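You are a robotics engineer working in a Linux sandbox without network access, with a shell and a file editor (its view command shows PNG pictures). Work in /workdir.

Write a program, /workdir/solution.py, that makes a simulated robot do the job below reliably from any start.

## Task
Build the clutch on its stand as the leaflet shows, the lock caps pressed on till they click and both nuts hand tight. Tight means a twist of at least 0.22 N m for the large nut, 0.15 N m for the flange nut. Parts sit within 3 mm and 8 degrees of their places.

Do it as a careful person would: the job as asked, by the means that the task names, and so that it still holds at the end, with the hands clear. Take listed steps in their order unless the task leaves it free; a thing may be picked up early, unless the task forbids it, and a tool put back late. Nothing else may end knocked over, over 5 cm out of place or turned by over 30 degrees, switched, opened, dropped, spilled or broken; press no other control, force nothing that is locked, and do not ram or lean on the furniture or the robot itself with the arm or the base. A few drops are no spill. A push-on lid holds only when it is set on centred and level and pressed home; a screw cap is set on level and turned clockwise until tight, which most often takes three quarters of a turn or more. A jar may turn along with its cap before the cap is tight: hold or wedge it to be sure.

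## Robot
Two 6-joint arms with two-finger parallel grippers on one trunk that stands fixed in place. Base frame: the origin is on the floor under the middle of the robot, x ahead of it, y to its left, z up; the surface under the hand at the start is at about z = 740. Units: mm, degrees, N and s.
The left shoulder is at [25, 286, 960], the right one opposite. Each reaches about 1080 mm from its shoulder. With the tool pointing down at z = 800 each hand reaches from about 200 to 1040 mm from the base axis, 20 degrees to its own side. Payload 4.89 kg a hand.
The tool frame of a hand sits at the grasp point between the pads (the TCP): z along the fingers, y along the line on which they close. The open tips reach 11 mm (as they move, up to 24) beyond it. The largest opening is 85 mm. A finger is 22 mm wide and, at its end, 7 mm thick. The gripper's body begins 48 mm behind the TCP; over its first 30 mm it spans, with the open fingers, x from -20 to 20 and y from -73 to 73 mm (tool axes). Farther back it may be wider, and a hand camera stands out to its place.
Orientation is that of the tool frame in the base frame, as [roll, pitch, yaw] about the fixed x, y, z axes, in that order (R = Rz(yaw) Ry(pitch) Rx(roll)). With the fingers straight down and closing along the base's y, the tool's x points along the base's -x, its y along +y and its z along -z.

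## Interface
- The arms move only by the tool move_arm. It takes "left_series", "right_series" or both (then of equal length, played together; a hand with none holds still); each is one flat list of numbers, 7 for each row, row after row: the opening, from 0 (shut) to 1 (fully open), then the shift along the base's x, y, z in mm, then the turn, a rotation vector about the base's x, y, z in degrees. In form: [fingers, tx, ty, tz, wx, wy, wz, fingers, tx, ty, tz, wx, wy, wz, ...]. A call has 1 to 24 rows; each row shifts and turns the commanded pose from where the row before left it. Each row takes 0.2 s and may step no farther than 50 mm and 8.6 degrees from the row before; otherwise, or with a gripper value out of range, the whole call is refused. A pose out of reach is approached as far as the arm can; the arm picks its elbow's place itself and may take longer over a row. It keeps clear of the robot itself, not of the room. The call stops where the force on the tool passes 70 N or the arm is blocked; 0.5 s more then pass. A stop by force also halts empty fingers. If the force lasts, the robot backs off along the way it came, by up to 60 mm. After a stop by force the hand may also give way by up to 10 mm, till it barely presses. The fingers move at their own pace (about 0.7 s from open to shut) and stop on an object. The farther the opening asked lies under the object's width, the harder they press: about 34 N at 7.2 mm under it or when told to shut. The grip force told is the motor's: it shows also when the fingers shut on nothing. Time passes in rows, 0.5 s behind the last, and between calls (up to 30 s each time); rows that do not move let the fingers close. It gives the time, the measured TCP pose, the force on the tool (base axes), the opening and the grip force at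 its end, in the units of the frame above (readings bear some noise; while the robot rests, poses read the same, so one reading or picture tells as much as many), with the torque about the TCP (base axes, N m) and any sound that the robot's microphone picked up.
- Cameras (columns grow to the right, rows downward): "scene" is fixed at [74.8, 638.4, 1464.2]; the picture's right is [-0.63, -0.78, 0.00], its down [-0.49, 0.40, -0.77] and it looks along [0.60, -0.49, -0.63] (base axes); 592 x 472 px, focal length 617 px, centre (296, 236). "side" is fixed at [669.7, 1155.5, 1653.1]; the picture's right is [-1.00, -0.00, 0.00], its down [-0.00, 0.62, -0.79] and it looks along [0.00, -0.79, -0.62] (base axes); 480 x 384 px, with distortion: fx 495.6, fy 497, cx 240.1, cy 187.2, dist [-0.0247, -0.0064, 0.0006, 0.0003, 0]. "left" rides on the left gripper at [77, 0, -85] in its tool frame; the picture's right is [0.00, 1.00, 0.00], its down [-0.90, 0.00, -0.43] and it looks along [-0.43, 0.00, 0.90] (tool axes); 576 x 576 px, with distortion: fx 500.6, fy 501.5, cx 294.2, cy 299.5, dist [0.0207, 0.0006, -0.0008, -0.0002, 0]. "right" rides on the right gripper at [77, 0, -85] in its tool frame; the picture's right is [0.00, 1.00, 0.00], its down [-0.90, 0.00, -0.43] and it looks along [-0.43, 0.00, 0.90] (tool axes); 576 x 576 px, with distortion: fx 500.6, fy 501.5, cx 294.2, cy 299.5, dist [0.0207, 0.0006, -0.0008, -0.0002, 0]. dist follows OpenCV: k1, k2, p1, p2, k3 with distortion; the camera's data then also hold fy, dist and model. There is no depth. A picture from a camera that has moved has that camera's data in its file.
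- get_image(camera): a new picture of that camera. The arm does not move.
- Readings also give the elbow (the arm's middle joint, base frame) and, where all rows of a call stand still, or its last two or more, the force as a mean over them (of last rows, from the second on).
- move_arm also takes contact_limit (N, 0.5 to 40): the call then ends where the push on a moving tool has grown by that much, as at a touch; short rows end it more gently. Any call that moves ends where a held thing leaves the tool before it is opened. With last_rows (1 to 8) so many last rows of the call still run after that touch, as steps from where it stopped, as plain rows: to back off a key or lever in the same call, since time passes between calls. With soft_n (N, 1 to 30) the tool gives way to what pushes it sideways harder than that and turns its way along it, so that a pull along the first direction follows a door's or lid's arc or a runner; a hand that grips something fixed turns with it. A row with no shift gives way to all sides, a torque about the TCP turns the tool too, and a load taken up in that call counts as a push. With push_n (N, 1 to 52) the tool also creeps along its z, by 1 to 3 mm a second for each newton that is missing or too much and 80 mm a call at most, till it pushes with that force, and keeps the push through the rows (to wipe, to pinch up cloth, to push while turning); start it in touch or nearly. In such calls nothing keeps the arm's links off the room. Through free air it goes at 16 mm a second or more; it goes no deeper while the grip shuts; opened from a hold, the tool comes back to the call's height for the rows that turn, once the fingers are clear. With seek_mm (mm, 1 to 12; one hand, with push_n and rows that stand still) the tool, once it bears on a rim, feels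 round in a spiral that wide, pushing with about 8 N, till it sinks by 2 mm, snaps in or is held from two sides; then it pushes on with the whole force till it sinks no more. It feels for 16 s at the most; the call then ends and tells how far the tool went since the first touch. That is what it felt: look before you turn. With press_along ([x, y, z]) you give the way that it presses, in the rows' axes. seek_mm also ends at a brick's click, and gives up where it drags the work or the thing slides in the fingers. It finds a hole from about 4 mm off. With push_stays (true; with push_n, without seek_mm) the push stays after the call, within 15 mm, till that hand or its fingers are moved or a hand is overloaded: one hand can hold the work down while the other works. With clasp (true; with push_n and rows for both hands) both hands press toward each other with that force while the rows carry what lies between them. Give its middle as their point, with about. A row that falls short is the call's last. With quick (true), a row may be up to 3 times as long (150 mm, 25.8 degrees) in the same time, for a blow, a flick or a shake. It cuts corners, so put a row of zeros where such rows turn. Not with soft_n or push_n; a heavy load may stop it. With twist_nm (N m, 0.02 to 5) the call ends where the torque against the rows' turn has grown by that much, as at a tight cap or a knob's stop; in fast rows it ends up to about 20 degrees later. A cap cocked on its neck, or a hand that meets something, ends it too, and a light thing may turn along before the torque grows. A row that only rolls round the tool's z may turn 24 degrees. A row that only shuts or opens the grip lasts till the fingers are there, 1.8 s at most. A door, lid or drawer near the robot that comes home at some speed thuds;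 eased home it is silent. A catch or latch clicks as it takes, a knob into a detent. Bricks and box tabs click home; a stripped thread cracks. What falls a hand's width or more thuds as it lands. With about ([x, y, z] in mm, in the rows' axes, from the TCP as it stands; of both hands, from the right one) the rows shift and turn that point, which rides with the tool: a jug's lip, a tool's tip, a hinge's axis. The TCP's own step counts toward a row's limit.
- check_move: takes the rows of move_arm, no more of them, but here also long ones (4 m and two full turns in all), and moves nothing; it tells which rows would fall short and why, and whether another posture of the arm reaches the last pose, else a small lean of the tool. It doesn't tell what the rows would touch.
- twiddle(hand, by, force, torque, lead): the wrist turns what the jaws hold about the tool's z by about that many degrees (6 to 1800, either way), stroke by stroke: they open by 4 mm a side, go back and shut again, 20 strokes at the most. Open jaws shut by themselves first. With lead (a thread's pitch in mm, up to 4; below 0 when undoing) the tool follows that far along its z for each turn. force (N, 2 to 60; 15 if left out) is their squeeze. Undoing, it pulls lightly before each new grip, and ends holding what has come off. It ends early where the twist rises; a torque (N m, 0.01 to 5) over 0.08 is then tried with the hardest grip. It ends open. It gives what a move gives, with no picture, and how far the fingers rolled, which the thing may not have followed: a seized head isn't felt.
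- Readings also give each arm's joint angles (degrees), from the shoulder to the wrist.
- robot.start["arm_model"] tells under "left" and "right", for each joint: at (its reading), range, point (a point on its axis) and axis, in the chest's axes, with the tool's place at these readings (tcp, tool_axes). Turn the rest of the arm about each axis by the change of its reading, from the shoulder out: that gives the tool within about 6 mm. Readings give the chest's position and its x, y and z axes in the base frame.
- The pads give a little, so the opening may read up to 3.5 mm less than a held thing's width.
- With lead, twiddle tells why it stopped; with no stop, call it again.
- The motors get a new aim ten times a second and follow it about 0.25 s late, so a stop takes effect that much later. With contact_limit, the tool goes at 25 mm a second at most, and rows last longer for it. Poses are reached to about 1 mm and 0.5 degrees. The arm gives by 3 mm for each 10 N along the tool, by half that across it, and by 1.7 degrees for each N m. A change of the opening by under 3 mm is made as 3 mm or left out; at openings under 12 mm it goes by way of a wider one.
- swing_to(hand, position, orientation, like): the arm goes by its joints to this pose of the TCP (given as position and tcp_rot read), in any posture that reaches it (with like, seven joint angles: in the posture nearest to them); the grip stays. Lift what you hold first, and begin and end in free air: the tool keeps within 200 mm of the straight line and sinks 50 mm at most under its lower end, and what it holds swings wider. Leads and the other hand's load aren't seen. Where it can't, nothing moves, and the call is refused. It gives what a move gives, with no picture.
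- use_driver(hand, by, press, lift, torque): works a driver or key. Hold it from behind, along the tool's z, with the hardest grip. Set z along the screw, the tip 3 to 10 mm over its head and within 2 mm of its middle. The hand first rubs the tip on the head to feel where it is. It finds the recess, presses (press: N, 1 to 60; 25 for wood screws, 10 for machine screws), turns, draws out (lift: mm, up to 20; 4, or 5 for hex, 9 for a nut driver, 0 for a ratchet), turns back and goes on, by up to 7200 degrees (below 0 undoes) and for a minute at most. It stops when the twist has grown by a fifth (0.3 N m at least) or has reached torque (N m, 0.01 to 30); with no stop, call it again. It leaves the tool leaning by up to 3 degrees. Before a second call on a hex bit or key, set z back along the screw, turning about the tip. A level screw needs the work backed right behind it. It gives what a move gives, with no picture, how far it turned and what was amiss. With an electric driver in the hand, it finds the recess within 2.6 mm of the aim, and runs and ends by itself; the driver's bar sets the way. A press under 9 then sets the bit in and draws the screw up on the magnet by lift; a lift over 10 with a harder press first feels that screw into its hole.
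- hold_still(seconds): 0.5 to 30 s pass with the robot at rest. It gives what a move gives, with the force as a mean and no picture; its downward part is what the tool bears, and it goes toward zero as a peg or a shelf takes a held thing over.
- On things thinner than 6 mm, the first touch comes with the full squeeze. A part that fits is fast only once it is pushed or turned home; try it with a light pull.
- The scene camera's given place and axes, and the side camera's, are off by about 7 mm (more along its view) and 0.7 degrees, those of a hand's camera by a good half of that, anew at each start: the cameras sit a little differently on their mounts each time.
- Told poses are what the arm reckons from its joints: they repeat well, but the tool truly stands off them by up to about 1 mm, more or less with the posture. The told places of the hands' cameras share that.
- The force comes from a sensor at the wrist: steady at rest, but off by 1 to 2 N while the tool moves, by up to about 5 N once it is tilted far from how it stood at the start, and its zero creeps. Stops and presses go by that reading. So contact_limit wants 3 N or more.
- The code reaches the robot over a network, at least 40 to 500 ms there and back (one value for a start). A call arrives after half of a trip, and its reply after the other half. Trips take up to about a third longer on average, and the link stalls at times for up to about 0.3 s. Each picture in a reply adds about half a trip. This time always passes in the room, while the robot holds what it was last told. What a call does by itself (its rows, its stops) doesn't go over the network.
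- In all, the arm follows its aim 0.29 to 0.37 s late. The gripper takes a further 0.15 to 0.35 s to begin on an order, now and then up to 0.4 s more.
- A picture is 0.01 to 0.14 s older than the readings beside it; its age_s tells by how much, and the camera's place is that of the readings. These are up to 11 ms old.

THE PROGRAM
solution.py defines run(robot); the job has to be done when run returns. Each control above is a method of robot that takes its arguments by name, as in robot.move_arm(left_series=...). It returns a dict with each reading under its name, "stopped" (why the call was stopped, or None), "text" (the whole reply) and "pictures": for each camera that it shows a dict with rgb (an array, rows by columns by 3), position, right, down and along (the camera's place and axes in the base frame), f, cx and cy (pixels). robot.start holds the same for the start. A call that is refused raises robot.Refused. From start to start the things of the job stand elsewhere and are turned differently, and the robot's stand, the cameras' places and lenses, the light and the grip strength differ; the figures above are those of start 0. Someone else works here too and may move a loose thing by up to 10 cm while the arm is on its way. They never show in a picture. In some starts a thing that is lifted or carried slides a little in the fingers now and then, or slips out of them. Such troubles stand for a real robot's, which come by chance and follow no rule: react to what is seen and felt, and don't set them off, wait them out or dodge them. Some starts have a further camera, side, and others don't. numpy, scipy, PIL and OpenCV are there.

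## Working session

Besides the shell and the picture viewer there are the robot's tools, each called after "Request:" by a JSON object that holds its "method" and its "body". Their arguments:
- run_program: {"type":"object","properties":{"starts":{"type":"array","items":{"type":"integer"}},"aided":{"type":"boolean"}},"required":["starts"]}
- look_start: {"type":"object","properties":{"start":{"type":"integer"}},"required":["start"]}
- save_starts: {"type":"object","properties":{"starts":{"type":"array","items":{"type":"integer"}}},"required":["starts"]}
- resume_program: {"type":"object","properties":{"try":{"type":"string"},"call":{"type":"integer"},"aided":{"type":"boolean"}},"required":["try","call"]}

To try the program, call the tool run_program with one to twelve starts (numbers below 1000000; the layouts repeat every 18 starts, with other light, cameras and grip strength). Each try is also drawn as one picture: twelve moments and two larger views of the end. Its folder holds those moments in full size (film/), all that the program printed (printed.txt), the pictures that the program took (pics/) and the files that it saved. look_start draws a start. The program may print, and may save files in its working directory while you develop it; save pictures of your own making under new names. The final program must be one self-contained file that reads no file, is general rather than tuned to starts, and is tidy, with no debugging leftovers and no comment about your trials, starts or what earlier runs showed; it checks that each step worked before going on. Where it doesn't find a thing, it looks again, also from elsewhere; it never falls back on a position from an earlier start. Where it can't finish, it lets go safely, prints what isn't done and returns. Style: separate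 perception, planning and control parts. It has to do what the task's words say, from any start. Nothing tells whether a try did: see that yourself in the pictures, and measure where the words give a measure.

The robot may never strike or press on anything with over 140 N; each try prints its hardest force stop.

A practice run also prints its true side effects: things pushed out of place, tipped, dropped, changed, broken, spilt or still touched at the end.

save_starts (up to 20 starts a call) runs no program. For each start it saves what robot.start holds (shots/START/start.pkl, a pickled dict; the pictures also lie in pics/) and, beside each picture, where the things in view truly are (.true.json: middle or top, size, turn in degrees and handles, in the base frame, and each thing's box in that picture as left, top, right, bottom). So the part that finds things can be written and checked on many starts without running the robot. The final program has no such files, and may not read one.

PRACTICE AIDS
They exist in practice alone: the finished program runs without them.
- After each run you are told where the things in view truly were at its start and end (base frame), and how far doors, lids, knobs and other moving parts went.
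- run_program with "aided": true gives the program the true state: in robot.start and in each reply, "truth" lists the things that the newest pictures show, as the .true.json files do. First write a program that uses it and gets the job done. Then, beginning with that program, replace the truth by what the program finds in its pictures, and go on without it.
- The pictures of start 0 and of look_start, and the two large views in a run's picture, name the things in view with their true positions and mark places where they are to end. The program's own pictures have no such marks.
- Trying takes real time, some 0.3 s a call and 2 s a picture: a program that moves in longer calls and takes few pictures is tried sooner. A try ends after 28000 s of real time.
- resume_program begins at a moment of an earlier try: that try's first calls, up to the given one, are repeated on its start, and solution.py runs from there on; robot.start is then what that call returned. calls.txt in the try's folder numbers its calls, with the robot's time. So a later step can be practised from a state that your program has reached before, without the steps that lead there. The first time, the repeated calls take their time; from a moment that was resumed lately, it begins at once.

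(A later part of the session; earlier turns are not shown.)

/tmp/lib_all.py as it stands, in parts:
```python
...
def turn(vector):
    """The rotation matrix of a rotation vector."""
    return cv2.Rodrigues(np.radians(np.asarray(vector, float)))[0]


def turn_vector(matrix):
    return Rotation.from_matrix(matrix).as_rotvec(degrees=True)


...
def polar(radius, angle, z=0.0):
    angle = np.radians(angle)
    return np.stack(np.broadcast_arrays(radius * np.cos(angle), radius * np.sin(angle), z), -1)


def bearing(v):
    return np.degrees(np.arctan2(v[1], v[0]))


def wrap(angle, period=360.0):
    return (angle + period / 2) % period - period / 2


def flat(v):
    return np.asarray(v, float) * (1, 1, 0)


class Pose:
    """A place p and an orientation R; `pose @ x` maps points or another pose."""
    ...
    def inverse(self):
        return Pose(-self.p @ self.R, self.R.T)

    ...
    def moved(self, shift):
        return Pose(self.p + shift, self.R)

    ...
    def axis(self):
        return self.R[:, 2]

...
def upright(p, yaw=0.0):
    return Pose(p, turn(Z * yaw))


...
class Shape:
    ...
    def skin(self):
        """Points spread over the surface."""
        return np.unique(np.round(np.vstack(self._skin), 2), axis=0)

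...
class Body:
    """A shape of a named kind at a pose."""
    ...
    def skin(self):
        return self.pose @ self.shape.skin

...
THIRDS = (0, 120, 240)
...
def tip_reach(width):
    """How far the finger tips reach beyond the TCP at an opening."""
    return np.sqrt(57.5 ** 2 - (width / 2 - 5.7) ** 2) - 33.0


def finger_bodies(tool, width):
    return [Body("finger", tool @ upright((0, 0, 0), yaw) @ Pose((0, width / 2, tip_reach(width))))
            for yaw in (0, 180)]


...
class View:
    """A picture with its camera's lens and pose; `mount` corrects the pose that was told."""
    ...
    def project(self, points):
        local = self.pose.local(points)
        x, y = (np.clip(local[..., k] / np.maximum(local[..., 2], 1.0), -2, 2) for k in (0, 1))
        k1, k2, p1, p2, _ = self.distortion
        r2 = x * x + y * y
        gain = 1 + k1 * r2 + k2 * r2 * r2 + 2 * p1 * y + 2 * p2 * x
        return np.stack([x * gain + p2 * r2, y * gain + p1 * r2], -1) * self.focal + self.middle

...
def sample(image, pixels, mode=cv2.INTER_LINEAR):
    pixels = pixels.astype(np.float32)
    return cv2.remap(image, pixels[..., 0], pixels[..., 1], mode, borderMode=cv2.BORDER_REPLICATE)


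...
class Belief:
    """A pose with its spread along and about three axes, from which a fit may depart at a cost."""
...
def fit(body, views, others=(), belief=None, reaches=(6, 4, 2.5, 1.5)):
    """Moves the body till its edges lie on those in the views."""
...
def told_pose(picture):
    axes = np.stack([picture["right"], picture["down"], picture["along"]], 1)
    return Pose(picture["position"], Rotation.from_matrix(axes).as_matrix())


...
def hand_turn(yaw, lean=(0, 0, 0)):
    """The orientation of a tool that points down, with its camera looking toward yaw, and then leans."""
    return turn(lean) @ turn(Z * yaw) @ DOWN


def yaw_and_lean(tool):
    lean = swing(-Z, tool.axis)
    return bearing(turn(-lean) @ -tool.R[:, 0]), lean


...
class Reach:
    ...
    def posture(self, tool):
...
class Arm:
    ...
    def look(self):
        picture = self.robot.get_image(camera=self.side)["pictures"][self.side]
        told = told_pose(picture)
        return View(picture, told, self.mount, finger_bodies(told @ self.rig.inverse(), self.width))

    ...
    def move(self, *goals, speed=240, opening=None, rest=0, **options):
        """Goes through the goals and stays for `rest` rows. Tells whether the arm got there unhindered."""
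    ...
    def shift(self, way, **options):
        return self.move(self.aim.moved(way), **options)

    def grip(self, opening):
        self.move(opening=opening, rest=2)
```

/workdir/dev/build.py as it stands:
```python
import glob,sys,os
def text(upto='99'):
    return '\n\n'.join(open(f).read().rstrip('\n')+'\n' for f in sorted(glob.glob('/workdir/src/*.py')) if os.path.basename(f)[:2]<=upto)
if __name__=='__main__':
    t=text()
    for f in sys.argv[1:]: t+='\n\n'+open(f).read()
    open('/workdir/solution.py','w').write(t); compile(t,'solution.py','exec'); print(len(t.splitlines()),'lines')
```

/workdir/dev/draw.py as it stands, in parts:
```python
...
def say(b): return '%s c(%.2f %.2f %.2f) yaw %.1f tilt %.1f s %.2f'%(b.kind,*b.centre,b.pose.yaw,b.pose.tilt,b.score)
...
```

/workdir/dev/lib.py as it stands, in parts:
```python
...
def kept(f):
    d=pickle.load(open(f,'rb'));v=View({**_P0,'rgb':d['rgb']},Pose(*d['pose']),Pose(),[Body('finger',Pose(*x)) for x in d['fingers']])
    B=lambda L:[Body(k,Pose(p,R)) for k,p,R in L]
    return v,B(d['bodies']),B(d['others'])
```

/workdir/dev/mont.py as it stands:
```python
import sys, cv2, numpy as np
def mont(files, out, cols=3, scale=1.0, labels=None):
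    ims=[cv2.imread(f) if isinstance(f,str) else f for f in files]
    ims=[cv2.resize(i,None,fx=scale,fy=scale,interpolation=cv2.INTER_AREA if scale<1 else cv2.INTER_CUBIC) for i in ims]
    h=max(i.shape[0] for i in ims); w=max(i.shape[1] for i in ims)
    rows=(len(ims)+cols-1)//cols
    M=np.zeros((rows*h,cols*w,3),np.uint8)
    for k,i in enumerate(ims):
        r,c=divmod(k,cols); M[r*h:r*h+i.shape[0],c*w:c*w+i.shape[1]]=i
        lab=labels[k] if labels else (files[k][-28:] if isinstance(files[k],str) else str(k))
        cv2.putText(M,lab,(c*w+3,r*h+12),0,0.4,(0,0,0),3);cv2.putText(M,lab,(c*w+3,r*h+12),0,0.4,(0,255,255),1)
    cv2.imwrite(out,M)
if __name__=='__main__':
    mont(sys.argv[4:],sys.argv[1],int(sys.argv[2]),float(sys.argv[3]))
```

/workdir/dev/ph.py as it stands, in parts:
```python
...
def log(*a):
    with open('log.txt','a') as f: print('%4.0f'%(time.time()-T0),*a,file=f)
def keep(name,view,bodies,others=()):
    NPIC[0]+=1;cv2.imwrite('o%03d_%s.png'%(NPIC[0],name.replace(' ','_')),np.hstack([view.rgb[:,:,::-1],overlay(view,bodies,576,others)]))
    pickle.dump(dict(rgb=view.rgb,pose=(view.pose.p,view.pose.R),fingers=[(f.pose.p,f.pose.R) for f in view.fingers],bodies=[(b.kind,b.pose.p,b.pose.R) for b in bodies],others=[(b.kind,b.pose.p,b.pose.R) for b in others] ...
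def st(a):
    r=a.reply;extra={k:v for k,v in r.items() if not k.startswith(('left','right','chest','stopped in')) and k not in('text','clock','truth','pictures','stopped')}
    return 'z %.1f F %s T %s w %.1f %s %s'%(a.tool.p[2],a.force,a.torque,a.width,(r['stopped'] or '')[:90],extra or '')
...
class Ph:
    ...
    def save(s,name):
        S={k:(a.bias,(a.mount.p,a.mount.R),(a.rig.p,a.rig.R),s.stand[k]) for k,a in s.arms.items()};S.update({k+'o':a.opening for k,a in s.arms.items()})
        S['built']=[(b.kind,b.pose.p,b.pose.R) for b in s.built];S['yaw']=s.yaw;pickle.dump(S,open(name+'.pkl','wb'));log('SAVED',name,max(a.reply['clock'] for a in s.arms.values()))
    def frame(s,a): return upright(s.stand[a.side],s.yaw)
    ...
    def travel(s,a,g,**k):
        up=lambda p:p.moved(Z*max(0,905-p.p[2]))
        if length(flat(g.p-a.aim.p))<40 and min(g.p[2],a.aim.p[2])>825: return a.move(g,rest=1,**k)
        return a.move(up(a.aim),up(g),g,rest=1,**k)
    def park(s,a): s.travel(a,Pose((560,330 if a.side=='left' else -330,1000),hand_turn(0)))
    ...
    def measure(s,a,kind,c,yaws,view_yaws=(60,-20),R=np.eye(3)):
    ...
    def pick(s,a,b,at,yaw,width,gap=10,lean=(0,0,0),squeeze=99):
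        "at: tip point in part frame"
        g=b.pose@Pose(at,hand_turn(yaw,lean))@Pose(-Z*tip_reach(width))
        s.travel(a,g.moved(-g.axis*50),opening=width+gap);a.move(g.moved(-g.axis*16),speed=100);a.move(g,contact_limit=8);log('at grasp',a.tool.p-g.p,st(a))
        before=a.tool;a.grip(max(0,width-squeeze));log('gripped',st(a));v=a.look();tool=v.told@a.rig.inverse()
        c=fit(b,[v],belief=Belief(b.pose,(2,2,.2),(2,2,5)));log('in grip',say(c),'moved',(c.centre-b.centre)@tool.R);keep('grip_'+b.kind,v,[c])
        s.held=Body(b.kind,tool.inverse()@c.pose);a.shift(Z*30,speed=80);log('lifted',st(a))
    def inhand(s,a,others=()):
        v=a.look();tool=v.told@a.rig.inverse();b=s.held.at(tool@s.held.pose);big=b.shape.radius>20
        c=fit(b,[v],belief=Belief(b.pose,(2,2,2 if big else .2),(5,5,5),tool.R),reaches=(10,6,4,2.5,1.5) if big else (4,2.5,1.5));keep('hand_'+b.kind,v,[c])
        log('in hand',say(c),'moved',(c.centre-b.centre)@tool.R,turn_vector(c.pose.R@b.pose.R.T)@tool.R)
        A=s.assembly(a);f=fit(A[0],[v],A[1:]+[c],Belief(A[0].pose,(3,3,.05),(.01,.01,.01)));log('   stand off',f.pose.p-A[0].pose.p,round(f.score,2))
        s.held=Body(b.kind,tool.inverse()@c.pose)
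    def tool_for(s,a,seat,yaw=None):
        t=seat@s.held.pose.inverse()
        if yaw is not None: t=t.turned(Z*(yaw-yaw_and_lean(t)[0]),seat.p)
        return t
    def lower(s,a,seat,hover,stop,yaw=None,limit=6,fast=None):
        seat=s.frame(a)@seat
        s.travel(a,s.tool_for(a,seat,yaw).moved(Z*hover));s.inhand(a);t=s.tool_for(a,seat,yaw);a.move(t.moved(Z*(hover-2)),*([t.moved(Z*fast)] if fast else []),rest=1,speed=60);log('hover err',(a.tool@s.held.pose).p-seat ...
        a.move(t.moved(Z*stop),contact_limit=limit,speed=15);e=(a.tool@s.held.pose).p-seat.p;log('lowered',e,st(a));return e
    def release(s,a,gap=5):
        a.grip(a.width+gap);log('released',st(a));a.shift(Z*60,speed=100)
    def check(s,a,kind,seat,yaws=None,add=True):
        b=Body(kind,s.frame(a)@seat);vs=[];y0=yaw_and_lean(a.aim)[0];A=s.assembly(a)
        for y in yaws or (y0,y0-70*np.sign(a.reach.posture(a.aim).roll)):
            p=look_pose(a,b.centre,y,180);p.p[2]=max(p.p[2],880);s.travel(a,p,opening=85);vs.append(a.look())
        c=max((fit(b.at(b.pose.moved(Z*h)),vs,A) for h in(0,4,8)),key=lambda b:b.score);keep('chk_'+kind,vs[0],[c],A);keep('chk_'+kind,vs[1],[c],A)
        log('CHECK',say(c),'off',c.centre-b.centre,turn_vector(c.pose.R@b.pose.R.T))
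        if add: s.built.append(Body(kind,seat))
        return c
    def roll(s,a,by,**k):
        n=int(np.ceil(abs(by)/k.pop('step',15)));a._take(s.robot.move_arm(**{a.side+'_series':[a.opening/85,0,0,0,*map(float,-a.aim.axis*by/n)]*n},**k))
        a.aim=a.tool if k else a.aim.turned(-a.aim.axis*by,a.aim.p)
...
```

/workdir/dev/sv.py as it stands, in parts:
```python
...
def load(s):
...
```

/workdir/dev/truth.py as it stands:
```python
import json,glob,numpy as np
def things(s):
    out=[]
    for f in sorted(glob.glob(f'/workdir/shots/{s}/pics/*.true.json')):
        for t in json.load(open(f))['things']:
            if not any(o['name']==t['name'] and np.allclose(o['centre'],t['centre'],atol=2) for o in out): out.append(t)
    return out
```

```bash
cd /workdir && python3 - <<'E'
import re
t=open('dev/ph.py').read()
t=t.replace("        before=a.tool;a.grip(","        v=a.look();c=fit(b,[v],belief=Belief(b.pose,(2,2,.2),(2,2,5)));log('before grip',say(c),'moved',(c.centre-b.centre)@a.tool.R);keep('pre_'+b.kind,v,[c])\n        before=a.tool;a.grip(")
open('dev/ph.py','w').write(t)
E
cat > dev/x3.py <<'E'
def turn_over(s,a,angle,spot=(575,40,740),yaw=110):
    R=hand_turn(yaw)@turn(Y*angle)
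    if R[2,0]<0: R=hand_turn(yaw)@turn(-Y*angle)
    b=s.held.at(Pose(R=R)@s.held.pose);low=min(b.skin[:,2].min(),(R@(-11,0,tip_reach(a.width)))[2])
    log('turn over: part low',b.skin[:,2].min(),'low',low,'tilt',b.pose.tilt)
    g=Pose(np.array(spot)-flat(b.centre)-Z*low,R);P=a.reach.posture(g);log('posture',P.roll,P.bend,P.span,P.joints)
    s.travel(a,g.moved(Z*60));a.move(g.moved(Z*8),speed=80);a.move(g.moved(Z*.8),contact_limit=5);log('set down',a.tool.p-g.p,st(a))
    b=s.held.at(a.tool@s.held.pose);keep('hand_t',a.look(),[b]);a.grip(a.width+8);keep('hand_t',a.look(),[b]);a.shift(Z*60,speed=100);return b.centre
def run(robot):
    s=Ph(robot,'/workdir/runs/017_start0/spring2.pkl');L,R=s.arms['left'],s.arms['right'];P=s.built[0].pose
    b=max((s.measure(R,'spring',(655,-131,744),[-164,16],R=turn(X*60)),),key=lambda b:b.score);log('axis',b.pose.axis)
    up=b.pose.axis*np.sign(b.pose.axis[2]);y=bearing(-up)
    g=Pose(b.centre,hand_turn(y))@Pose((7.5,0,3.7));loc=b.pose.inverse()@g
    s.pick(R,b,loc.p,loc.R,46,squeeze=4)
    c=turn_over(s,R,min(b.pose.tilt,180-b.pose.tilt))
    b=s.measure(R,'spring',c,[20]);seat=P@upright(polar(25.4,22.5,24.1),22.5+90)
    s.pick(R,b,(0,0,-3.7),-90,46,squeeze=4)
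    s.lower(R,seat,18,-1);s.release(R);s.check(R,'spring',seat);s.park(R);s.save('springs')
    b=s.measure(L,'ring',(641,469,753),range(0,120,10));seat=P@upright(Z*19,43)
    at=min((60,180,300),key=lambda t:-(b.pose@polar(50,t))[2]);yaw=min((at+90,at-90),key=lambda y:abs(wrap(y+b.pose.yaw)))
    s.pick(L,b,polar(51.75,at,3.5),yaw,1.5,gap=12)
    seat=min((seat@upright(Z*0,t) for t in THIRDS),key=lambda t:abs(L.reach.posture(s.tool_for(L,s.frame(L)@t)).roll))
    s.lower(L,seat,20,-1);s.release(L,8);s.check(L,'ring',seat);s.park(L);s.save('ring')
E
sed -i 's/g=b.pose@Pose(at,hand_turn(yaw,lean))@/g=b.pose@Pose(at,yaw if np.ndim(yaw) else hand_turn(yaw,lean))@/' dev/ph.py
cat > dev/last.sh <<'E'
cd /workdir; d=$(ls -d runs/* | tail -1); echo $d; tail -1 $d/calls.txt; grep -v "^left\|^right\|^chest" $d/log.txt | sed 's/ T \[[^]]*\]//; s/stopped in row.*; the c/STOP/; s/stopped in row.*asked; the/STOP/; s/  */ /g' | cut -c1-220; python3 dev/mont.py view/a.png 3 0.5 $(ls $d/o*hand*.png $(ls $d/o*chk*.png | sed -n '1~2p')); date
E
python3 dev/build.py dev/ph.py dev/x3.py
```

```text
913 lines
```

Request:
{"method": "resume_program", "body": {"try": "017_start0", "call": 266}}

```text
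start 0: the program crashed; ended at 610 s after 23 calls; force stops 0; side effects: none; picture: runs/018_start0/film.png
truly, at the start (base frame, mm): clutch stand middle [687.0, -1.0, 787.0], turned -152.0 degrees; drive plate middle [782.0, 248.0, 777.0], turned -90.0 degrees; clutch drum middle [807.0, 406.0, 771.0], turned -166.0 degrees; retaining ring middle [641.0, 469.0, 753.0], turned 105.0 degrees; brass spacer middle [653.0, 130.0, 747.0], turned 169.0 degrees; thick washer middle [600.0, 280.0, 761.0], turned -90.0 degrees; clutch shoe middle [865.0, -162.0, 760.0], turned 56.0 degrees; rubber damper middle [581.0, -130.0, 746.0], turned 93.0 degrees; clutch spring middle [580.0, -351.0, 753.0], turned 173.0 degrees; clutch shoe middle [610.0, -263.0, 762.0], turned -126.0 degrees; rubber damper middle [717.0, -233.0, 755.0], turned -18.0 degrees; clutch spring middle [869.0, -277.0, 747.0], turned 29.0 degrees; clutch shoe middle [801.0, -409.0, 762.0], turned 53.0 degrees; rubber damper middle [711.0, -435.0, 746.0], turned 107.0 degrees; clutch spring middle [655.0, -131.0, 744.0], turned -164.0 degrees; large nut middle [686.0, 354.0, 754.0], turned -57.0 degrees
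truly, at the end (base frame, mm): clutch stand middle [687.0, -2.0, 787.0], turned -152.0 degrees; drive plate middle [688.0, -2.0, 788.0], turned 151.0 degrees; clutch drum middle [807.0, 406.0, 771.0], turned -166.0 degrees; retaining ring middle [641.0, 469.0, 753.0], turned 105.0 degrees; brass spacer middle [653.0, 130.0, 747.0], turned 169.0 degrees; thick washer middle [600.0, 280.0, 761.0], turned -90.0 degrees; clutch shoe middle [717.0, -22.0, 790.0], turned -37.0 degrees; clutch spring middle [668.0, 13.0, 799.0], turned -126.0 degrees; clutch shoe middle [691.0, 34.0, 790.0], turned 83.0 degrees; clutch spring middle [685.0, -28.0, 799.0], turned -6.0 degrees; clutch shoe middle [655.0, -17.0, 790.0], turned -157.0 degrees; rubber damper middle [666.0, 35.0, 783.0], turned 139.0 degrees; clutch spring middle [655.0, -131.0, 744.0], turned -164.0 degrees; large nut middle [687.0, -2.0, 782.0], turned -145.0 degrees; flange nut middle [618.0, 227.0, 755.0], turned 87.0 degrees; lock cap middle [551.0, -176.0, 754.0], turned 36.0 degrees
Traceback (most recent call last):
  File "solution.py", line 906, in run
    b=s.measure(R,'spring',c,[20]);seat=P@upright(polar(25.4,22.5,24.1),22.5+90)
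  File "solution.py", line 844, in measure
    assert b.score>.45
           ^^^^^^^^^^^
AssertionError
```

```bash
cd /workdir && bash dev/last.sh; d=runs/018_start0; python3 dev/mont.py view/a.png 2 0.6 $d/o*.png
```

```text
runs/018_start0
289 609.6 s get_image
 466 measured spring c(655.26 -130.92 743.83) yaw -164.8 tilt 58.8 s 0.77
 466 axis [-0.23 0.82 0.52]
 472 at grasp [-0.39 -0.2 5.89] z 767.9 F [-0.2 0.1 2.3] w 56.6 STOP 
 474 before grip spring c(655.42 -131.61 743.86) yaw -164.5 tilt 57.9 s 0.70 moved [-0.71 -0.04 -0.03]
 476 gripped z 770.3 F [-1.1 0. 6. ] w 42.9 
 479 in grip spring c(655.46 -131.41 743.83) yaw -164.5 tilt 58.0 s 0.67 moved [-0.53 0.06 -0. ]
 480 lifted z 798.0 F [-0.2 0.1 0.3] w 42.5 
 480 turn over: part low -24.904804937425816 low -24.904804937425816 tilt 1.0424469757685055
 480 posture 45.15039817495589 139.46313773797334 711.1095932467482 [[ 315.91 -142.96 1156.05]
 [ 542.47 102.41 950.71]
 [ 444. 193.33 950.71]
 [ 498.12 251.94 890.4 ]]
 489 set down [0.21 0.06 0.25] z 765.2 F [-0.2 -4.3 1.2] w 42.5 
 506 measured spring c(605.66 36.83 744.33) yaw 23.1 tilt 52.5 s 0.17
 506 again spring c(662.57 65.08 751.65) yaw 22.3 tilt 63.6 s 0.39
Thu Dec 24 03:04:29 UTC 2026ls: cannot access 'runs/018_start0/o*chk*.png': No such file or directory
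```

View /workdir/view/a.png

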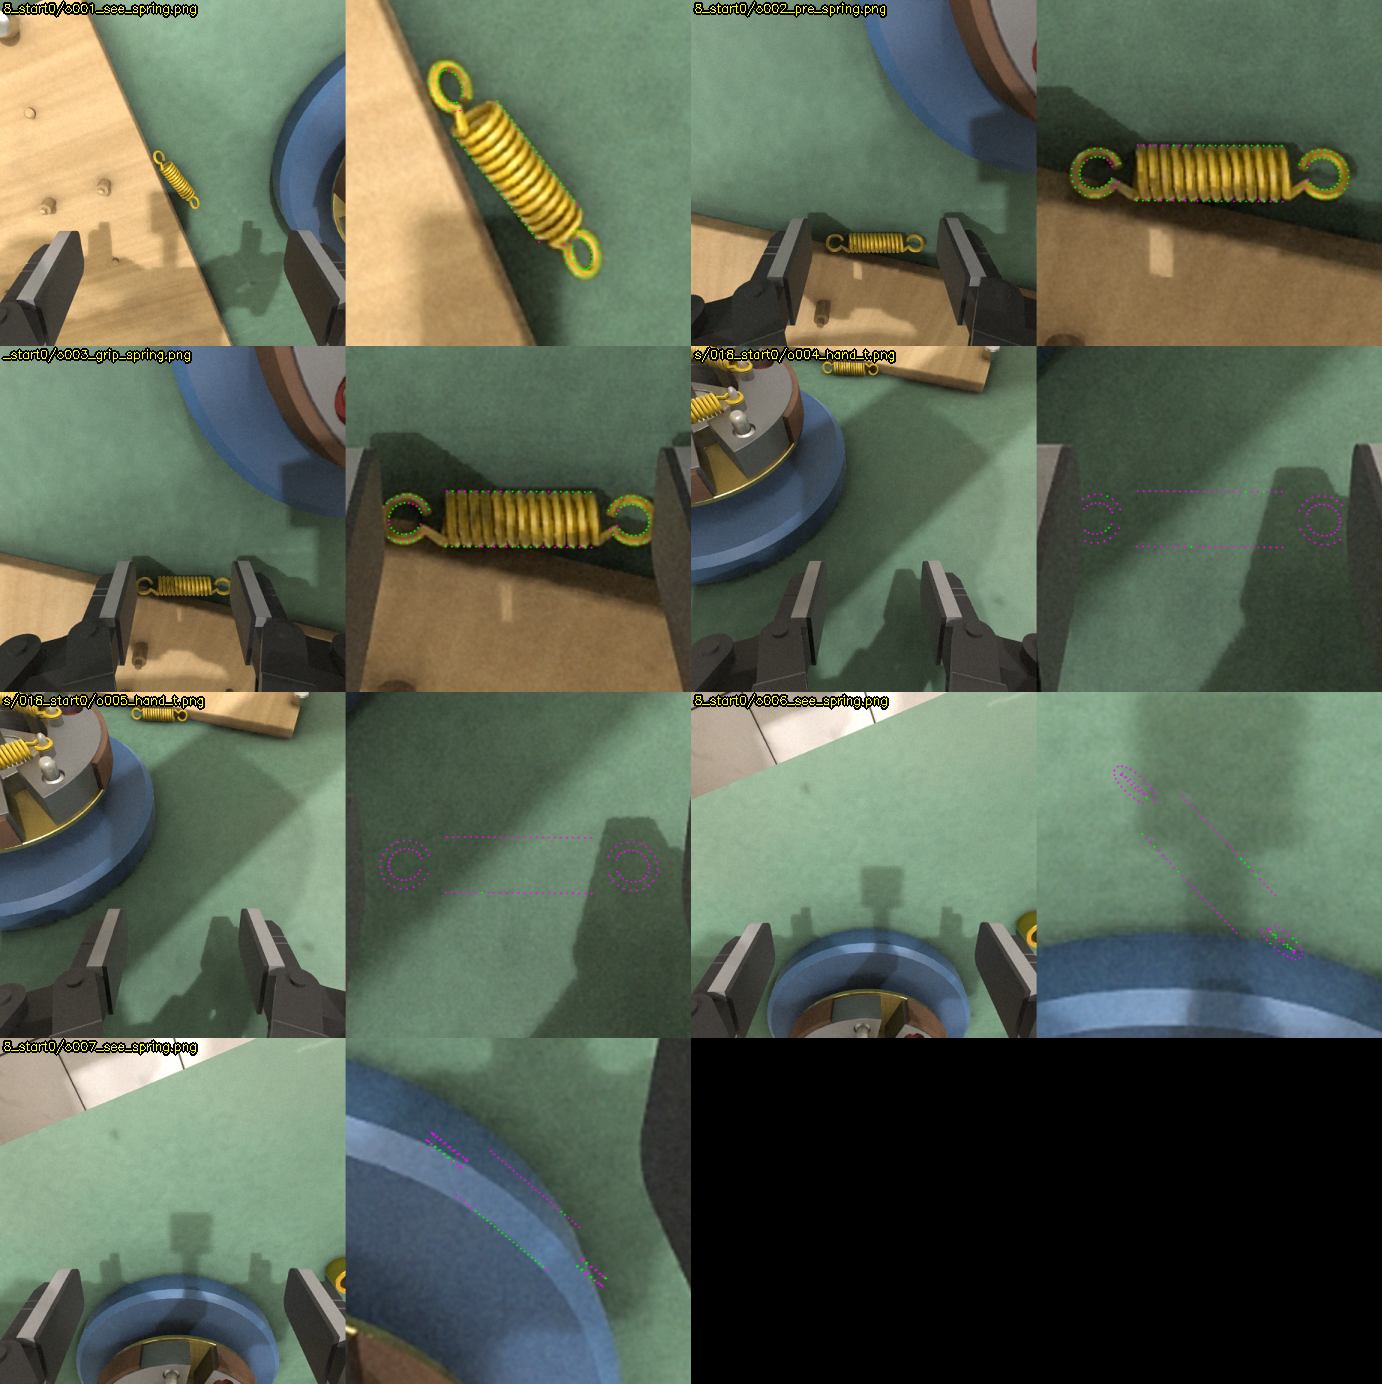

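```bash
cd /workdir && ls runs/015_start0/pics | head -30; ls runs/018_start0/pics; cat runs/018_start0/pics/$(ls runs/018_start0/pics | grep json | head -1); cd dev; python3 - <<'E'
from lib import *
print(pickle.load(open('mount0.pkl','rb')))
M=pickle.load(open('../data/mount0.pkl','rb'))
for s in M: print(s,M[s][0],turn_vector(M[s][1]),M[s][2])
S=pickle.load(open('/workdir/runs/017_start0/spring2.pkl','rb'))
for k in('left','right'): print(k,S[k][1][0],turn_vector(S[k][1][1]),S[k][3])
A=[]
for i in range(18):
    M=pickle.load(open(f'../data/mount{i}.pkl','rb'))
    for s in M: A.append(np.r_[M[s][0],turn_vector(M[s][1]),M[s][2][2]])
A=np.array(A);print(A.mean(0),A.std(0))
E
```

```text
000_left.json
000_left.png
000_right.json
000_right.png
000_scene.json
000_scene.png
000_side.json
000_side.png
004_right.json
004_right.png
006_right.json
006_right.png
009_right.json
009_right.png
011_right.json
011_right.png
014_right.json
014_right.png
016_right.json
016_right.png
020_left.json
020_left.png
023_left.json
023_left.png
025_left.json
025_left.png
028_left.json
028_left.png
030_left.json
030_left.png
308_right.json
308_right.png
310_right.json
310_right.png
312_right.json
312_right.png
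316_right.json
316_right.png
319_right.json
319_right.png
325_right.json
325_right.png
327_right.json
327_right.png
330_right.json
330_right.png
332_right.json
332_right.png
{"position": [649.6, -92.4, 965.2], "right": [-0.891, 0.4539, 0.0045], "down": [0.4127, 0.8057, 0.4249], "along": [0.1892, 0.3805, -0.9052], "f": 500.6, "cx": 294.2, "cy": 299.5, "fy": 501.5, "dist": [0.0207, 0.0006, -0.0008, -0.0002, 0], "model": "radial", "age_s": 0.044}{'left': array([ 3.  ,  0.35, -3.93, -0.15,  0.59, -0.1 ]), 'right': array([-1.95, -0.11, -6.41,  0.  , -0.38,  0.22])}
left [ 2.8   0.66 -4.1 ] [-0.12  0.66 -0.11] [688.24  -1.23 740.33]
right [-1.78 -0.19 -6.74] [-0.05 -0.37  0.24] [687.43  -1.78 740.26]
left [ 2.65  0.69 -3.79] [-0.11  0.7  -0.2 ] [688.38  -1.29 739.99]
right [-1.65 -0.19 -6.44] [-0.03 -0.38  0.27] [687.53  -1.61 739.82]
[ -0.11  -0.71   0.76  -0.01   0.03   0.01 739.93] [2.47 2.48 4.43 0.23 0.32 0.33 0.46]
```

```bash
cd /workdir/dev && cat >> lib.py <<'E'
import json
from PIL import Image
def pic_view(f,mount=Pose(),width=None,rig=None):
    p=json.load(open(f[:-4]+'.json'));p['rgb']=np.array(Image.open(f).convert('RGB'));t=told_pose(p)
    return View(p,t,mount,finger_bodies(t@rig.inverse(),width) if rig else ())
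E
python3 - <<'E'
from lib import *
S=pickle.load(open('/workdir/runs/017_start0/spring2.pkl','rb'))
m=Pose(*S['right'][1]);rig=Pose(*S['right'][2])
vs=[pic_view(f'/workdir/runs/018_start0/pics/{n}_right.png',m) for n in(308,310,312,316)]
for v in vs:
    t=v.told@rig.inverse();print(t.p,yaw_and_lean(t))
# rectified patches on the board top, phase correlation
def patch(v,c,z,h=14,k=4):
    x,y=np.meshgrid(np.arange(-h,h,1/k),np.arange(-h,h,1/k),indexing='ij');u=v.project(np.stack([x+c[0],y+c[1],0*x+z],-1));return sample(v.rgb,u,cv2.INTER_CUBIC)
v,B,_=kept('/workdir/runs/018_start0/o001_see_spring.pkl');b=B[0]
for use in([0,1],[0,2],[1,2],[0,1,2]):
    c=fit(b,[vs[i] for i in use],reaches=(4,2.5,1.5,1.5));print(use,say(c))
for v in vs:
    d=fit(c,[v],belief=Belief(c.pose,(3,3,.01),(.01,.01,.01),v.pose.R),reaches=(4,2.5,1.5,1.5));print((d.centre-c.centre)@v.pose.R,d.score)
mont([patch(v,(655,-160),748.8,60,3.5)[:,:,::-1] for v in vs[:3]],'../view/a.png',3)
E
```

```text
[683.69 -24.1  879.64] (np.float64(63.058230088734454), array([-0.19,  0.37,  0.  ]))
[ 651.63 -129.93  820.4 ] (np.float64(60.106271753687416), array([ 0.18, -0.01,  0.  ]))
[ 655.77 -128.18  819.77] (np.float64(-19.675679273792824), array([-0.07, -0.04,  0.  ]))
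[ 652.92 -124.01  767.97] (np.float64(-73.89173026609251), array([-0.24,  0.06,  0.  ]))
[0, 1] spring c(654.78 -131.32 744.60) yaw -162.9 tilt 58.8 s 0.75
[0, 2] spring c(654.68 -130.73 745.13) yaw -164.6 tilt 57.9 s 0.79
[1, 2] spring c(655.25 -130.92 743.83) yaw -164.8 tilt 58.8 s 0.76
[0, 1, 2] spring c(655.16 -130.94 743.85) yaw -164.8 tilt 58.7 s 0.75
[ 0.3  -0.39 -0.  ] 0.7833675004340099
[ 0.13 -0.13  0.  ] 0.6985941790826985
[ 0.06  0.07 -0.  ] 0.7998015049644877
[ 0.08  0.57 -0.  ] 0.6897678589802028
```

View /workdir/view/a.png

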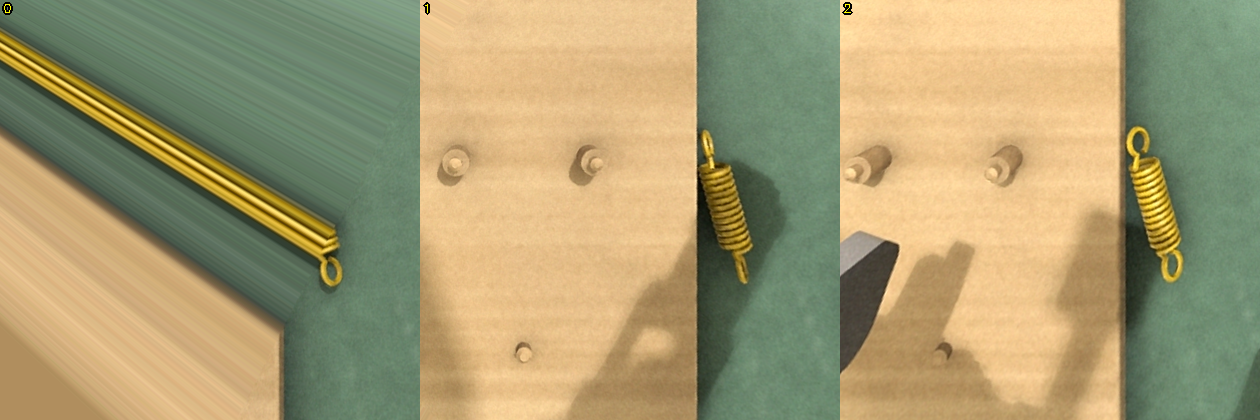

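```bash
cd /workdir && cat > dev/x4.py <<'E'
def run(robot):
    s=Ph(robot);a=s.arms['right'];out=[]
    def shot(name):
        v=a.look();out.append(dict(name=name,rgb=v.rgb,told=(v.told.p,v.told.R),tool=(a.tool.p,a.tool.R),joints=a.reply['right_joint angles']))
    c=np.array([717,-233,785.])
    s.travel(a,Pose(c+Z*50,hand_turn(-140)))
    for h,ys in((50,(-140,-90,-30,30,90,150)),(0,(150,90,30,-30,-90,-140)),(0,(-90,-30,30,90))):
        for y in ys: a.move(Pose(c+Z*h,hand_turn(y)),rest=1);shot(f'h{h} y{y}')
    for h in(20,50,100,150,100,50,20,0): a.move(Pose(c+Z*h,hand_turn(90)),rest=1);shot(f'h{h} y90')
    for d in(X,-X,Y,-Y,X,-X,Y,-Y):
        a.move(Pose(c+d*15,hand_turn(90)));a.move(Pose(c,hand_turn(90)),rest=1);shot(f'from {d}')
    a.move(rest=8);shot('rest')
    pickle.dump(out,open('out.pkl','wb'))
E
python3 dev/build.py dev/ph.py dev/x4.py
```

```text
903 lines
```

Request:
{"method": "run_program", "body": {"starts": [0], "aided": true}}

```text
start 0: the program ran to its end; ended at 83 s after 75 calls; force stops 0; side effects: none; picture: runs/019_start0/film.png
truly, at the start (base frame, mm): clutch stand middle [687.0, -1.0, 787.0], turned -152.0 degrees; drive plate middle [782.0, 248.0, 777.0], turned -90.0 degrees; clutch drum middle [807.0, 406.0, 771.0], turned -166.0 degrees; retaining ring middle [641.0, 469.0, 753.0], turned 105.0 degrees; brass spacer middle [653.0, 130.0, 747.0], turned 169.0 degrees; thick washer middle [600.0, 280.0, 761.0], turned -90.0 degrees; clutch shoe middle [865.0, -162.0, 760.0], turned 56.0 degrees; rubber damper middle [581.0, -130.0, 746.0], turned 93.0 degrees; clutch spring middle [580.0, -351.0, 753.0], turned 173.0 degrees; clutch shoe middle [610.0, -263.0, 762.0], turned -126.0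 degrees; rubber damper middle [717.0, -233.0, 755.0], turned -18.0 degrees; clutch spring middle [869.0, -277.0, 747.0], turned 29.0 degrees; clutch shoe middle [801.0, -409.0, 762.0], turned 53.0 degrees; rubber damper middle [711.0, -435.0, 746.0], turned 107.0 degrees; clutch spring middle [655.0, -131.0, 744.0], turned -164.0 degrees; large nut middle [686.0, 354.0, 754.0], turned -57.0 degrees
truly, at the end (base frame, mm): clutch stand middle [687.0, -1.0, 787.0], turned -152.0 degrees; drive plate middle [782.0, 248.0, 777.0], turned -90.0 degrees; clutch drum middle [807.0, 406.0, 771.0], turned -166.0 degrees; retaining ring middle [641.0, 469.0, 753.0], turned 105.0 degrees; brass spacer middle [653.0, 130.0, 747.0], turned 169.0 degrees; thick washer middle [600.0, 280.0, 761.0], turned -90.0 degrees; clutch shoe middle [865.0, -162.0, 760.0], turned 56.0 degrees; rubber damper middle [581.0, -130.0, 746.0], turned 93.0 degrees; clutch spring middle [580.0, -351.0, 753.0], turned 173.0 degrees; clutch shoe middle [610.0, -263.0, 762.0], turned -126.0 degrees; rubber damper middle [717.0, -233.0, 755.0], turned -18.0 degrees; clutch spring middle [869.0, -277.0, 747.0], turned 29.0 degrees; clutch shoe middle [801.0, -409.0, 762.0], turned 53.0 degrees; rubber damper middle [711.0, -435.0, 746.0], turned 107.0 degrees; clutch spring middle [655.0, -131.0, 744.0], turned -164.0 degrees; large nut middle [686.0, 354.0, 754.0], turned -57.0 degrees
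```

```bash
cd /workdir/dev && cat > /tmp/e.py <<'E'
from lib import *
from lib import _P0
S=pickle.load(open('/workdir/runs/017_start0/spring2.pkl','rb'))
m=Pose(*S['right'][1]);rig=Pose(*S['right'][2])
O=pickle.load(open('/workdir/runs/019_start0/out.pkl','rb'))
vs=[View({**_P0,'rgb':o['rgb']},Pose(*o['told']),m) for o in O]
c=fit(Body('damper',Pose((717,-233.3,749))),vs,reaches=(6,4,2.5,1.5,1.5));print(say(c))
for v,o in zip(vs,O):
    d=fit(c,[v],belief=Belief(c.pose,(3,3,.01),(.01,.01,.01),v.pose.R),reaches=(4,2.5,1.5,1.5));e=d.centre-c.centre
    t=v.told@rig.inverse()
    print('%-22s'%o['name'],(e@v.pose.R)[:2],'%.2f'%d.score,'tool',t.p-(717,-233,785),'read-told',o['tool'][0]-t.p)
E
PYTHONPATH=. python3 /tmp/e.py
```

```text
Traceback (most recent call last):
  File "/tmp/e.py", line 1, in <module>
    from lib import *
  File "/workdir/dev/lib.py", line 4, in <module>
    _t=build.text(); open('/tmp/lib_all.py','w').write(_t); exec(compile(_t,'/tmp/lib_all.py','exec'))
                                                            ~~~~^^^^^^^^^^^^^^^^^^^^^^^^^^^^^^^^^^^^^^
  File "/tmp/lib_all.py", line 9, in <module>
    import cv2
ModuleNotFoundError: No module named 'cv2'
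```

```bash
cd /workdir/dev && python3 - < /tmp/e.py
```

```text
damper c(716.93 -233.41 754.99) yaw -4.2 tilt 0.2 s 0.79
h50 y-140              [0.41 0.02] 0.79 tool [ 0.04 -0.4  49.65] read-told [-0.14  0.7   0.45]
h50 y-90               [0.32 0.16] 0.78 tool [ 0.11 -0.21 49.57] read-told [-0.21  0.71  0.63]
h50 y-30               [0.15 0.01] 0.79 tool [-0.08  0.01 49.27] read-told [-0.02  0.39  0.83]
h50 y30                [-0.05 -0.06] 0.78 tool [-0.21 -0.16 49.29] read-told [0.11 0.56 0.71]
h50 y90                [ 0.13 -0.05] 0.80 tool [-0.32 -0.19 49.36] read-told [0.22 0.49 0.54]
h50 y150               [ 0.07 -0.22] 0.80 tool [-0.01 -0.36 49.3 ] read-told [-0.09  0.66  0.6 ]
h0 y150                [ 0.17 -0.22] 0.85 tool [-0.73 -0.65 -0.59] read-told [-0.37  0.45  0.19]
h0 y90                 [ 0.06 -0.02] 0.87 tool [-0.43  0.12 -0.52] read-told [0.23 0.18 0.72]
h0 y30                 [ 0.37 -0.04] 0.83 tool [-0.6   0.34 -0.75] read-told [ 0.3  -0.04  0.85]
h0 y-30                [0.38 0.2 ] 0.80 tool [-0.14  0.1  -0.68] read-told [-0.26  0.1   0.78]
h0 y-90                [ 0.37 -0.  ] 0.83 tool [-0.24 -0.15 -0.58] read-told [-0.06  0.35  0.78]
h0 y-140               [ 0.25 -0.12] 0.80 tool [-0.32 -0.19 -0.45] read-told [0.02 0.29 0.65]
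h0 y-90                [0.46 0.08] 0.82 tool [-0.1  -0.3  -0.44] read-told [-0.2   0.4   0.74]
h0 y-30                [0.3 0. ] 0.81 tool [-0.35 -0.04 -0.57] read-told [-0.05  0.14  0.87]
h0 y30                 [0.34 0.06] 0.82 tool [-0.7   0.08 -0.55] read-told [ 0.2  -0.08  0.75]
h0 y90                 [-0.1  -0.08] 0.85 tool [-0.49 -0.41 -0.26] read-told [0.09 0.41 0.56]
h20 y90                [-0.01 -0.05] 0.85 tool [-0.64 -0.32 19.63] read-told [0.14 0.12 0.77]
h50 y90                [-0.11 -0.04] 0.81 tool [-0.44 -0.42 49.73] read-told [-0.06  0.32  0.47]
h100 y90               [0.01 0.09] 0.74 tool [-0.84 -0.21 99.54] read-told [0.24 0.01 0.96]
h150 y90               [-0.06  0.19] 0.70 tool [ -0.23  -0.11 149.84] read-told [0.13 0.11 0.66]
h100 y90               [ 0.15 -0.08] 0.72 tool [-0.38 -0.31 99.24] read-told [0.08 0.31 0.46]
h50 y90                [ 0.09 -0.08] 0.81 tool [-0.17 -0.33 49.62] read-told [0.17 0.23 0.38]
h20 y90                [ 0.06 -0.15] 0.83 tool [ 0.06 -0.23 19.82] read-told [0.24 0.33 0.78]
h0 y90                 [0.05 0.04] 0.86 tool [-0.36 -0.2  -0.56] read-told [0.16 0.4  0.56]
from [1. 0. 0.]        [0.05 0.05] 0.85 tool [-0.04 -0.21 -0.26] read-told [0.04 0.31 0.46]
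from [-1. -0. -0.]     [0.01 0.05] 0.86 tool [-0.48 -0.4  -0.76] read-told [0.28 0.3  0.76]
from [0. 1. 0.]        [ 0.08 -0.01] 0.86 tool [-0.37 -0.5  -0.55] read-told [0.07 0.3  0.55]
from [-0. -1. -0.]     [0.05 0.04] 0.86 tool [-0.47 -0.41 -0.56] read-told [-0.03  0.31  0.46]
from [1. 0. 0.]        [0.   0.02] 0.85 tool [-0.14 -0.51 -0.36] read-told [0.14 0.11 0.36]
from [-1. -0. -0.]     [0.04 0.02] 0.86 tool [-0.68 -0.7  -0.56] read-told [0.08 0.3  0.66]
from [0. 1. 0.]        [0.07 0.  ] 0.87 tool [-0.45 -0.4  -0.45] read-told [0.05 0.1  0.55]
from [-0. -1. -0.]     [-0.01  0.03] 0.86 tool [-0.47 -0.12 -0.47] read-told [0.07 0.32 0.37]
rest                   [0.02 0.06] 0.86 tool [-0.46 -0.21 -0.46] read-told [0.06 0.21 0.36]
```

```bash
cd /workdir && sed -i 's/return a.move(g,rest=1,\*\*k)/return a.move(g,rest=2,**k)/; s/return a.move(up(a.aim),up(g),g,rest=1,\*\*k)/return a.move(up(a.aim),up(g),g,rest=3,**k)/' dev/ph.py && cat > dev/x3.py <<'E'
def run(robot):
    s=Ph(robot,'/workdir/runs/017_start0/spring2.pkl');L,R=s.arms['left'],s.arms['right'];P=s.built[0].pose
    s.park(R)
    b=s.measure(L,'ring',(641,469,753),range(0,120,10));seat=P@upright(Z*19,43)
    at=min((60,180,300),key=lambda t:-(b.pose@polar(50,t))[2]);yaw=min((at+90,at-90),key=lambda y:abs(wrap(y+b.pose.yaw)))
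    s.pick(L,b,polar(51.75,at,3.5),yaw,1.5,gap=12)
    seat=min((seat@upright(Z*0,t) for t in THIRDS),key=lambda t:abs(L.reach.posture(s.tool_for(L,s.frame(L)@t)).roll))
    s.lower(L,seat,20,-1);s.release(L,8);s.check(L,'ring',seat);s.park(L);s.save('ring')
    for k,(third,c) in enumerate(((0,(659,-403,753)),(120,(550,-177,753)),(240,(868,-313,744)))):
      try:
        b=s.measure(R,'cap',c,[0]);b=b.at(Pose(b.centre-4*Z))
        s.pick(R,b,(0,0,3),90 if k<2 else 0,12,gap=8)
        y=wrap(43+third+90,180)
        seat=P@Pose(polar(43.5,43+third,21));e=s.lower(R,seat,20,4,yaw=y,limit=6)
        if k==0:
            for f in(5,12,20,30):
                R.move(rest=6,push_n=f);log('push',f,(R.tool@s.held.pose).p-(s.frame(R)@seat).p,st(R))
            log(R.reply['text'][-500:]);s.inhand(R);s.release(R,3.5);s.check(R,'cap',seat)
        else:
            s.release(R,3.5);s.check(R,'cap',seat,add=False)
            g=Pose((s.frame(R)@seat).p+Z*(8+tip_reach(0)),hand_turn(y));s.travel(R,g.moved(Z*30),opening=0);R.move(g.moved(Z*10))
            for f in((4,8,12,16,20,25,32) if k==1 else (32,)):
                R.move(rest=6,push_n=f);log('push',f,R.tool.p-g.p,st(R))
            R.shift(Z*50);s.check(R,'cap',seat)
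      except AssertionError: log('no cap')
    s.park(R);s.save('caps')
    b=s.measure(L,'spacer',(653,130,747),[0]);b=b.at(Pose(b.centre-7*Z));seat=Pose(Z*47.3)
    s.pick(L,b,(0,0,6),0,20);s.lower(L,seat,56,8,yaw=0);s.release(L,3.5);s.check(L,'spacer',seat);s.save('spacer')
    b=s.measure(L,'drum',(807,406,771),range(0,60,10));seat=upright(Z*30,b.pose.yaw)
    s.pick(L,b,(0,0,35.5),-b.pose.yaw,26);s.lower(L,seat,70,-3,fast=38);s.release(L,8);c=s.check(L,'drum',seat);s.save('drum')
    top=c.pose.p[2]+44.5-s.stand['left'][2]
    b=s.measure(L,'washer',(600,280,761.5),[0]);b=b.at(Pose(b.centre-1.5*Z));seat=Pose(Z*top)
    s.pick(L,b,(0,0,-1.5),0,26);s.lower(L,seat,30,3,yaw=0);s.release(L,5);s.check(L,'washer',seat);s.save('washer')
    b=s.measure(L,'flange nut',(619,227,755),range(0,60,10));seat=upright(Z*(top+3),b.pose.yaw)
    s.pick(L,b,(0,0,3.5),0,18.8);e=s.lower(L,seat,26,0,yaw=125);s.save('flange_on')
    for k in range(9):
        s.roll(L,-300,step=15,push_n=5,twist_nm=.3);log('stroke',(L.tool@s.held.pose).p-(s.frame(L)@seat).p,yaw_and_lean(L.tool),st(L),'T',L.torque)
        if L.reply['stopped']: log(L.reply['text'][-400:]);break
        L.grip(28);L.aim=L.tool;s.roll(L,300,step=23);L.grip(0)
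    s.release(L,8);s.check(L,'flange nut',upright(Z*(top+3),yaw_and_lean(L.tool)[0]));s.park(L)
E
python3 dev/build.py dev/ph.py dev/x3.py
```

```text
930 lines
```

Request:
{"method": "resume_program", "body": {"try": "017_start0", "call": 266}}

```text
start 0: the program ran to its end; ended at 991 s after 225 calls; force stops 0; side effects: none; picture: runs/020_start0/film.png
truly, at the start (base frame, mm): clutch stand middle [687.0, -1.0, 787.0], turned -152.0 degrees; drive plate middle [782.0, 248.0, 777.0], turned -90.0 degrees; clutch drum middle [807.0, 406.0, 771.0], turned -166.0 degrees; retaining ring middle [641.0, 469.0, 753.0], turned 105.0 degrees; brass spacer middle [653.0, 130.0, 747.0], turned 169.0 degrees; thick washer middle [600.0, 280.0, 761.0], turned -90.0 degrees; clutch shoe middle [865.0, -162.0, 760.0], turned 56.0 degrees; rubber damper middle [581.0, -130.0, 746.0], turned 93.0 degrees; clutch spring middle [580.0, -351.0, 753.0], turned 173.0 degrees; clutch shoe middle [610.0, -263.0, 762.0], turned -126.0 degrees; rubber damper middle [717.0, -233.0, 755.0], turned -18.0 degrees; clutch spring middle [869.0, -277.0, 747.0], turned 29.0 degrees; clutch shoe middle [801.0, -409.0, 762.0], turned 53.0 degrees; rubber damper middle [711.0, -435.0, 746.0], turned 107.0 degrees; clutch spring middle [655.0, -131.0, 744.0], turned -164.0 degrees; large nut middle [686.0, 354.0, 754.0], turned -57.0 degrees
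truly, at the end (base frame, mm): clutch stand middle [687.0, -2.0, 787.0], turned -152.0 degrees; drive plate middle [687.0, -2.0, 788.0], turned 150.0 degrees; clutch drum middle [687.0, -1.0, 798.0], turned -165.0 degrees; retaining ring middle [687.0, -2.0, 799.0], turned 30.0 degrees; brass spacer middle [687.0, -2.0, 795.0], turned 169.0 degrees; thick washer middle [687.0, -2.0, 822.0], turned -90.0 degrees; clutch shoe middle [717.0, -23.0, 790.0], turned -38.0 degrees; clutch spring middle [668.0, 13.0, 799.0], turned -127.0 degrees; clutch shoe middle [691.0, 33.0, 790.0], turned 82.0 degrees; clutch spring middle [685.0, -28.0, 799.0], turned -7.0 degrees; clutch shoe middle [655.0, -17.0, 790.0], turned -158.0 degrees; clutch spring middle [655.0, -131.0, 744.0], turned -164.0 degrees; large nut middle [687.0, -2.0, 782.0], turned -145.0 degrees; flange nut middle [687.0, -2.0, 830.0], turned -84.0 degrees; drum parts board middle [700.0, 320.0, 754.0], turned -90.0 degrees; shoe parts board middle [700.0, -280.0, 751.0], turned -90.0 degrees
```

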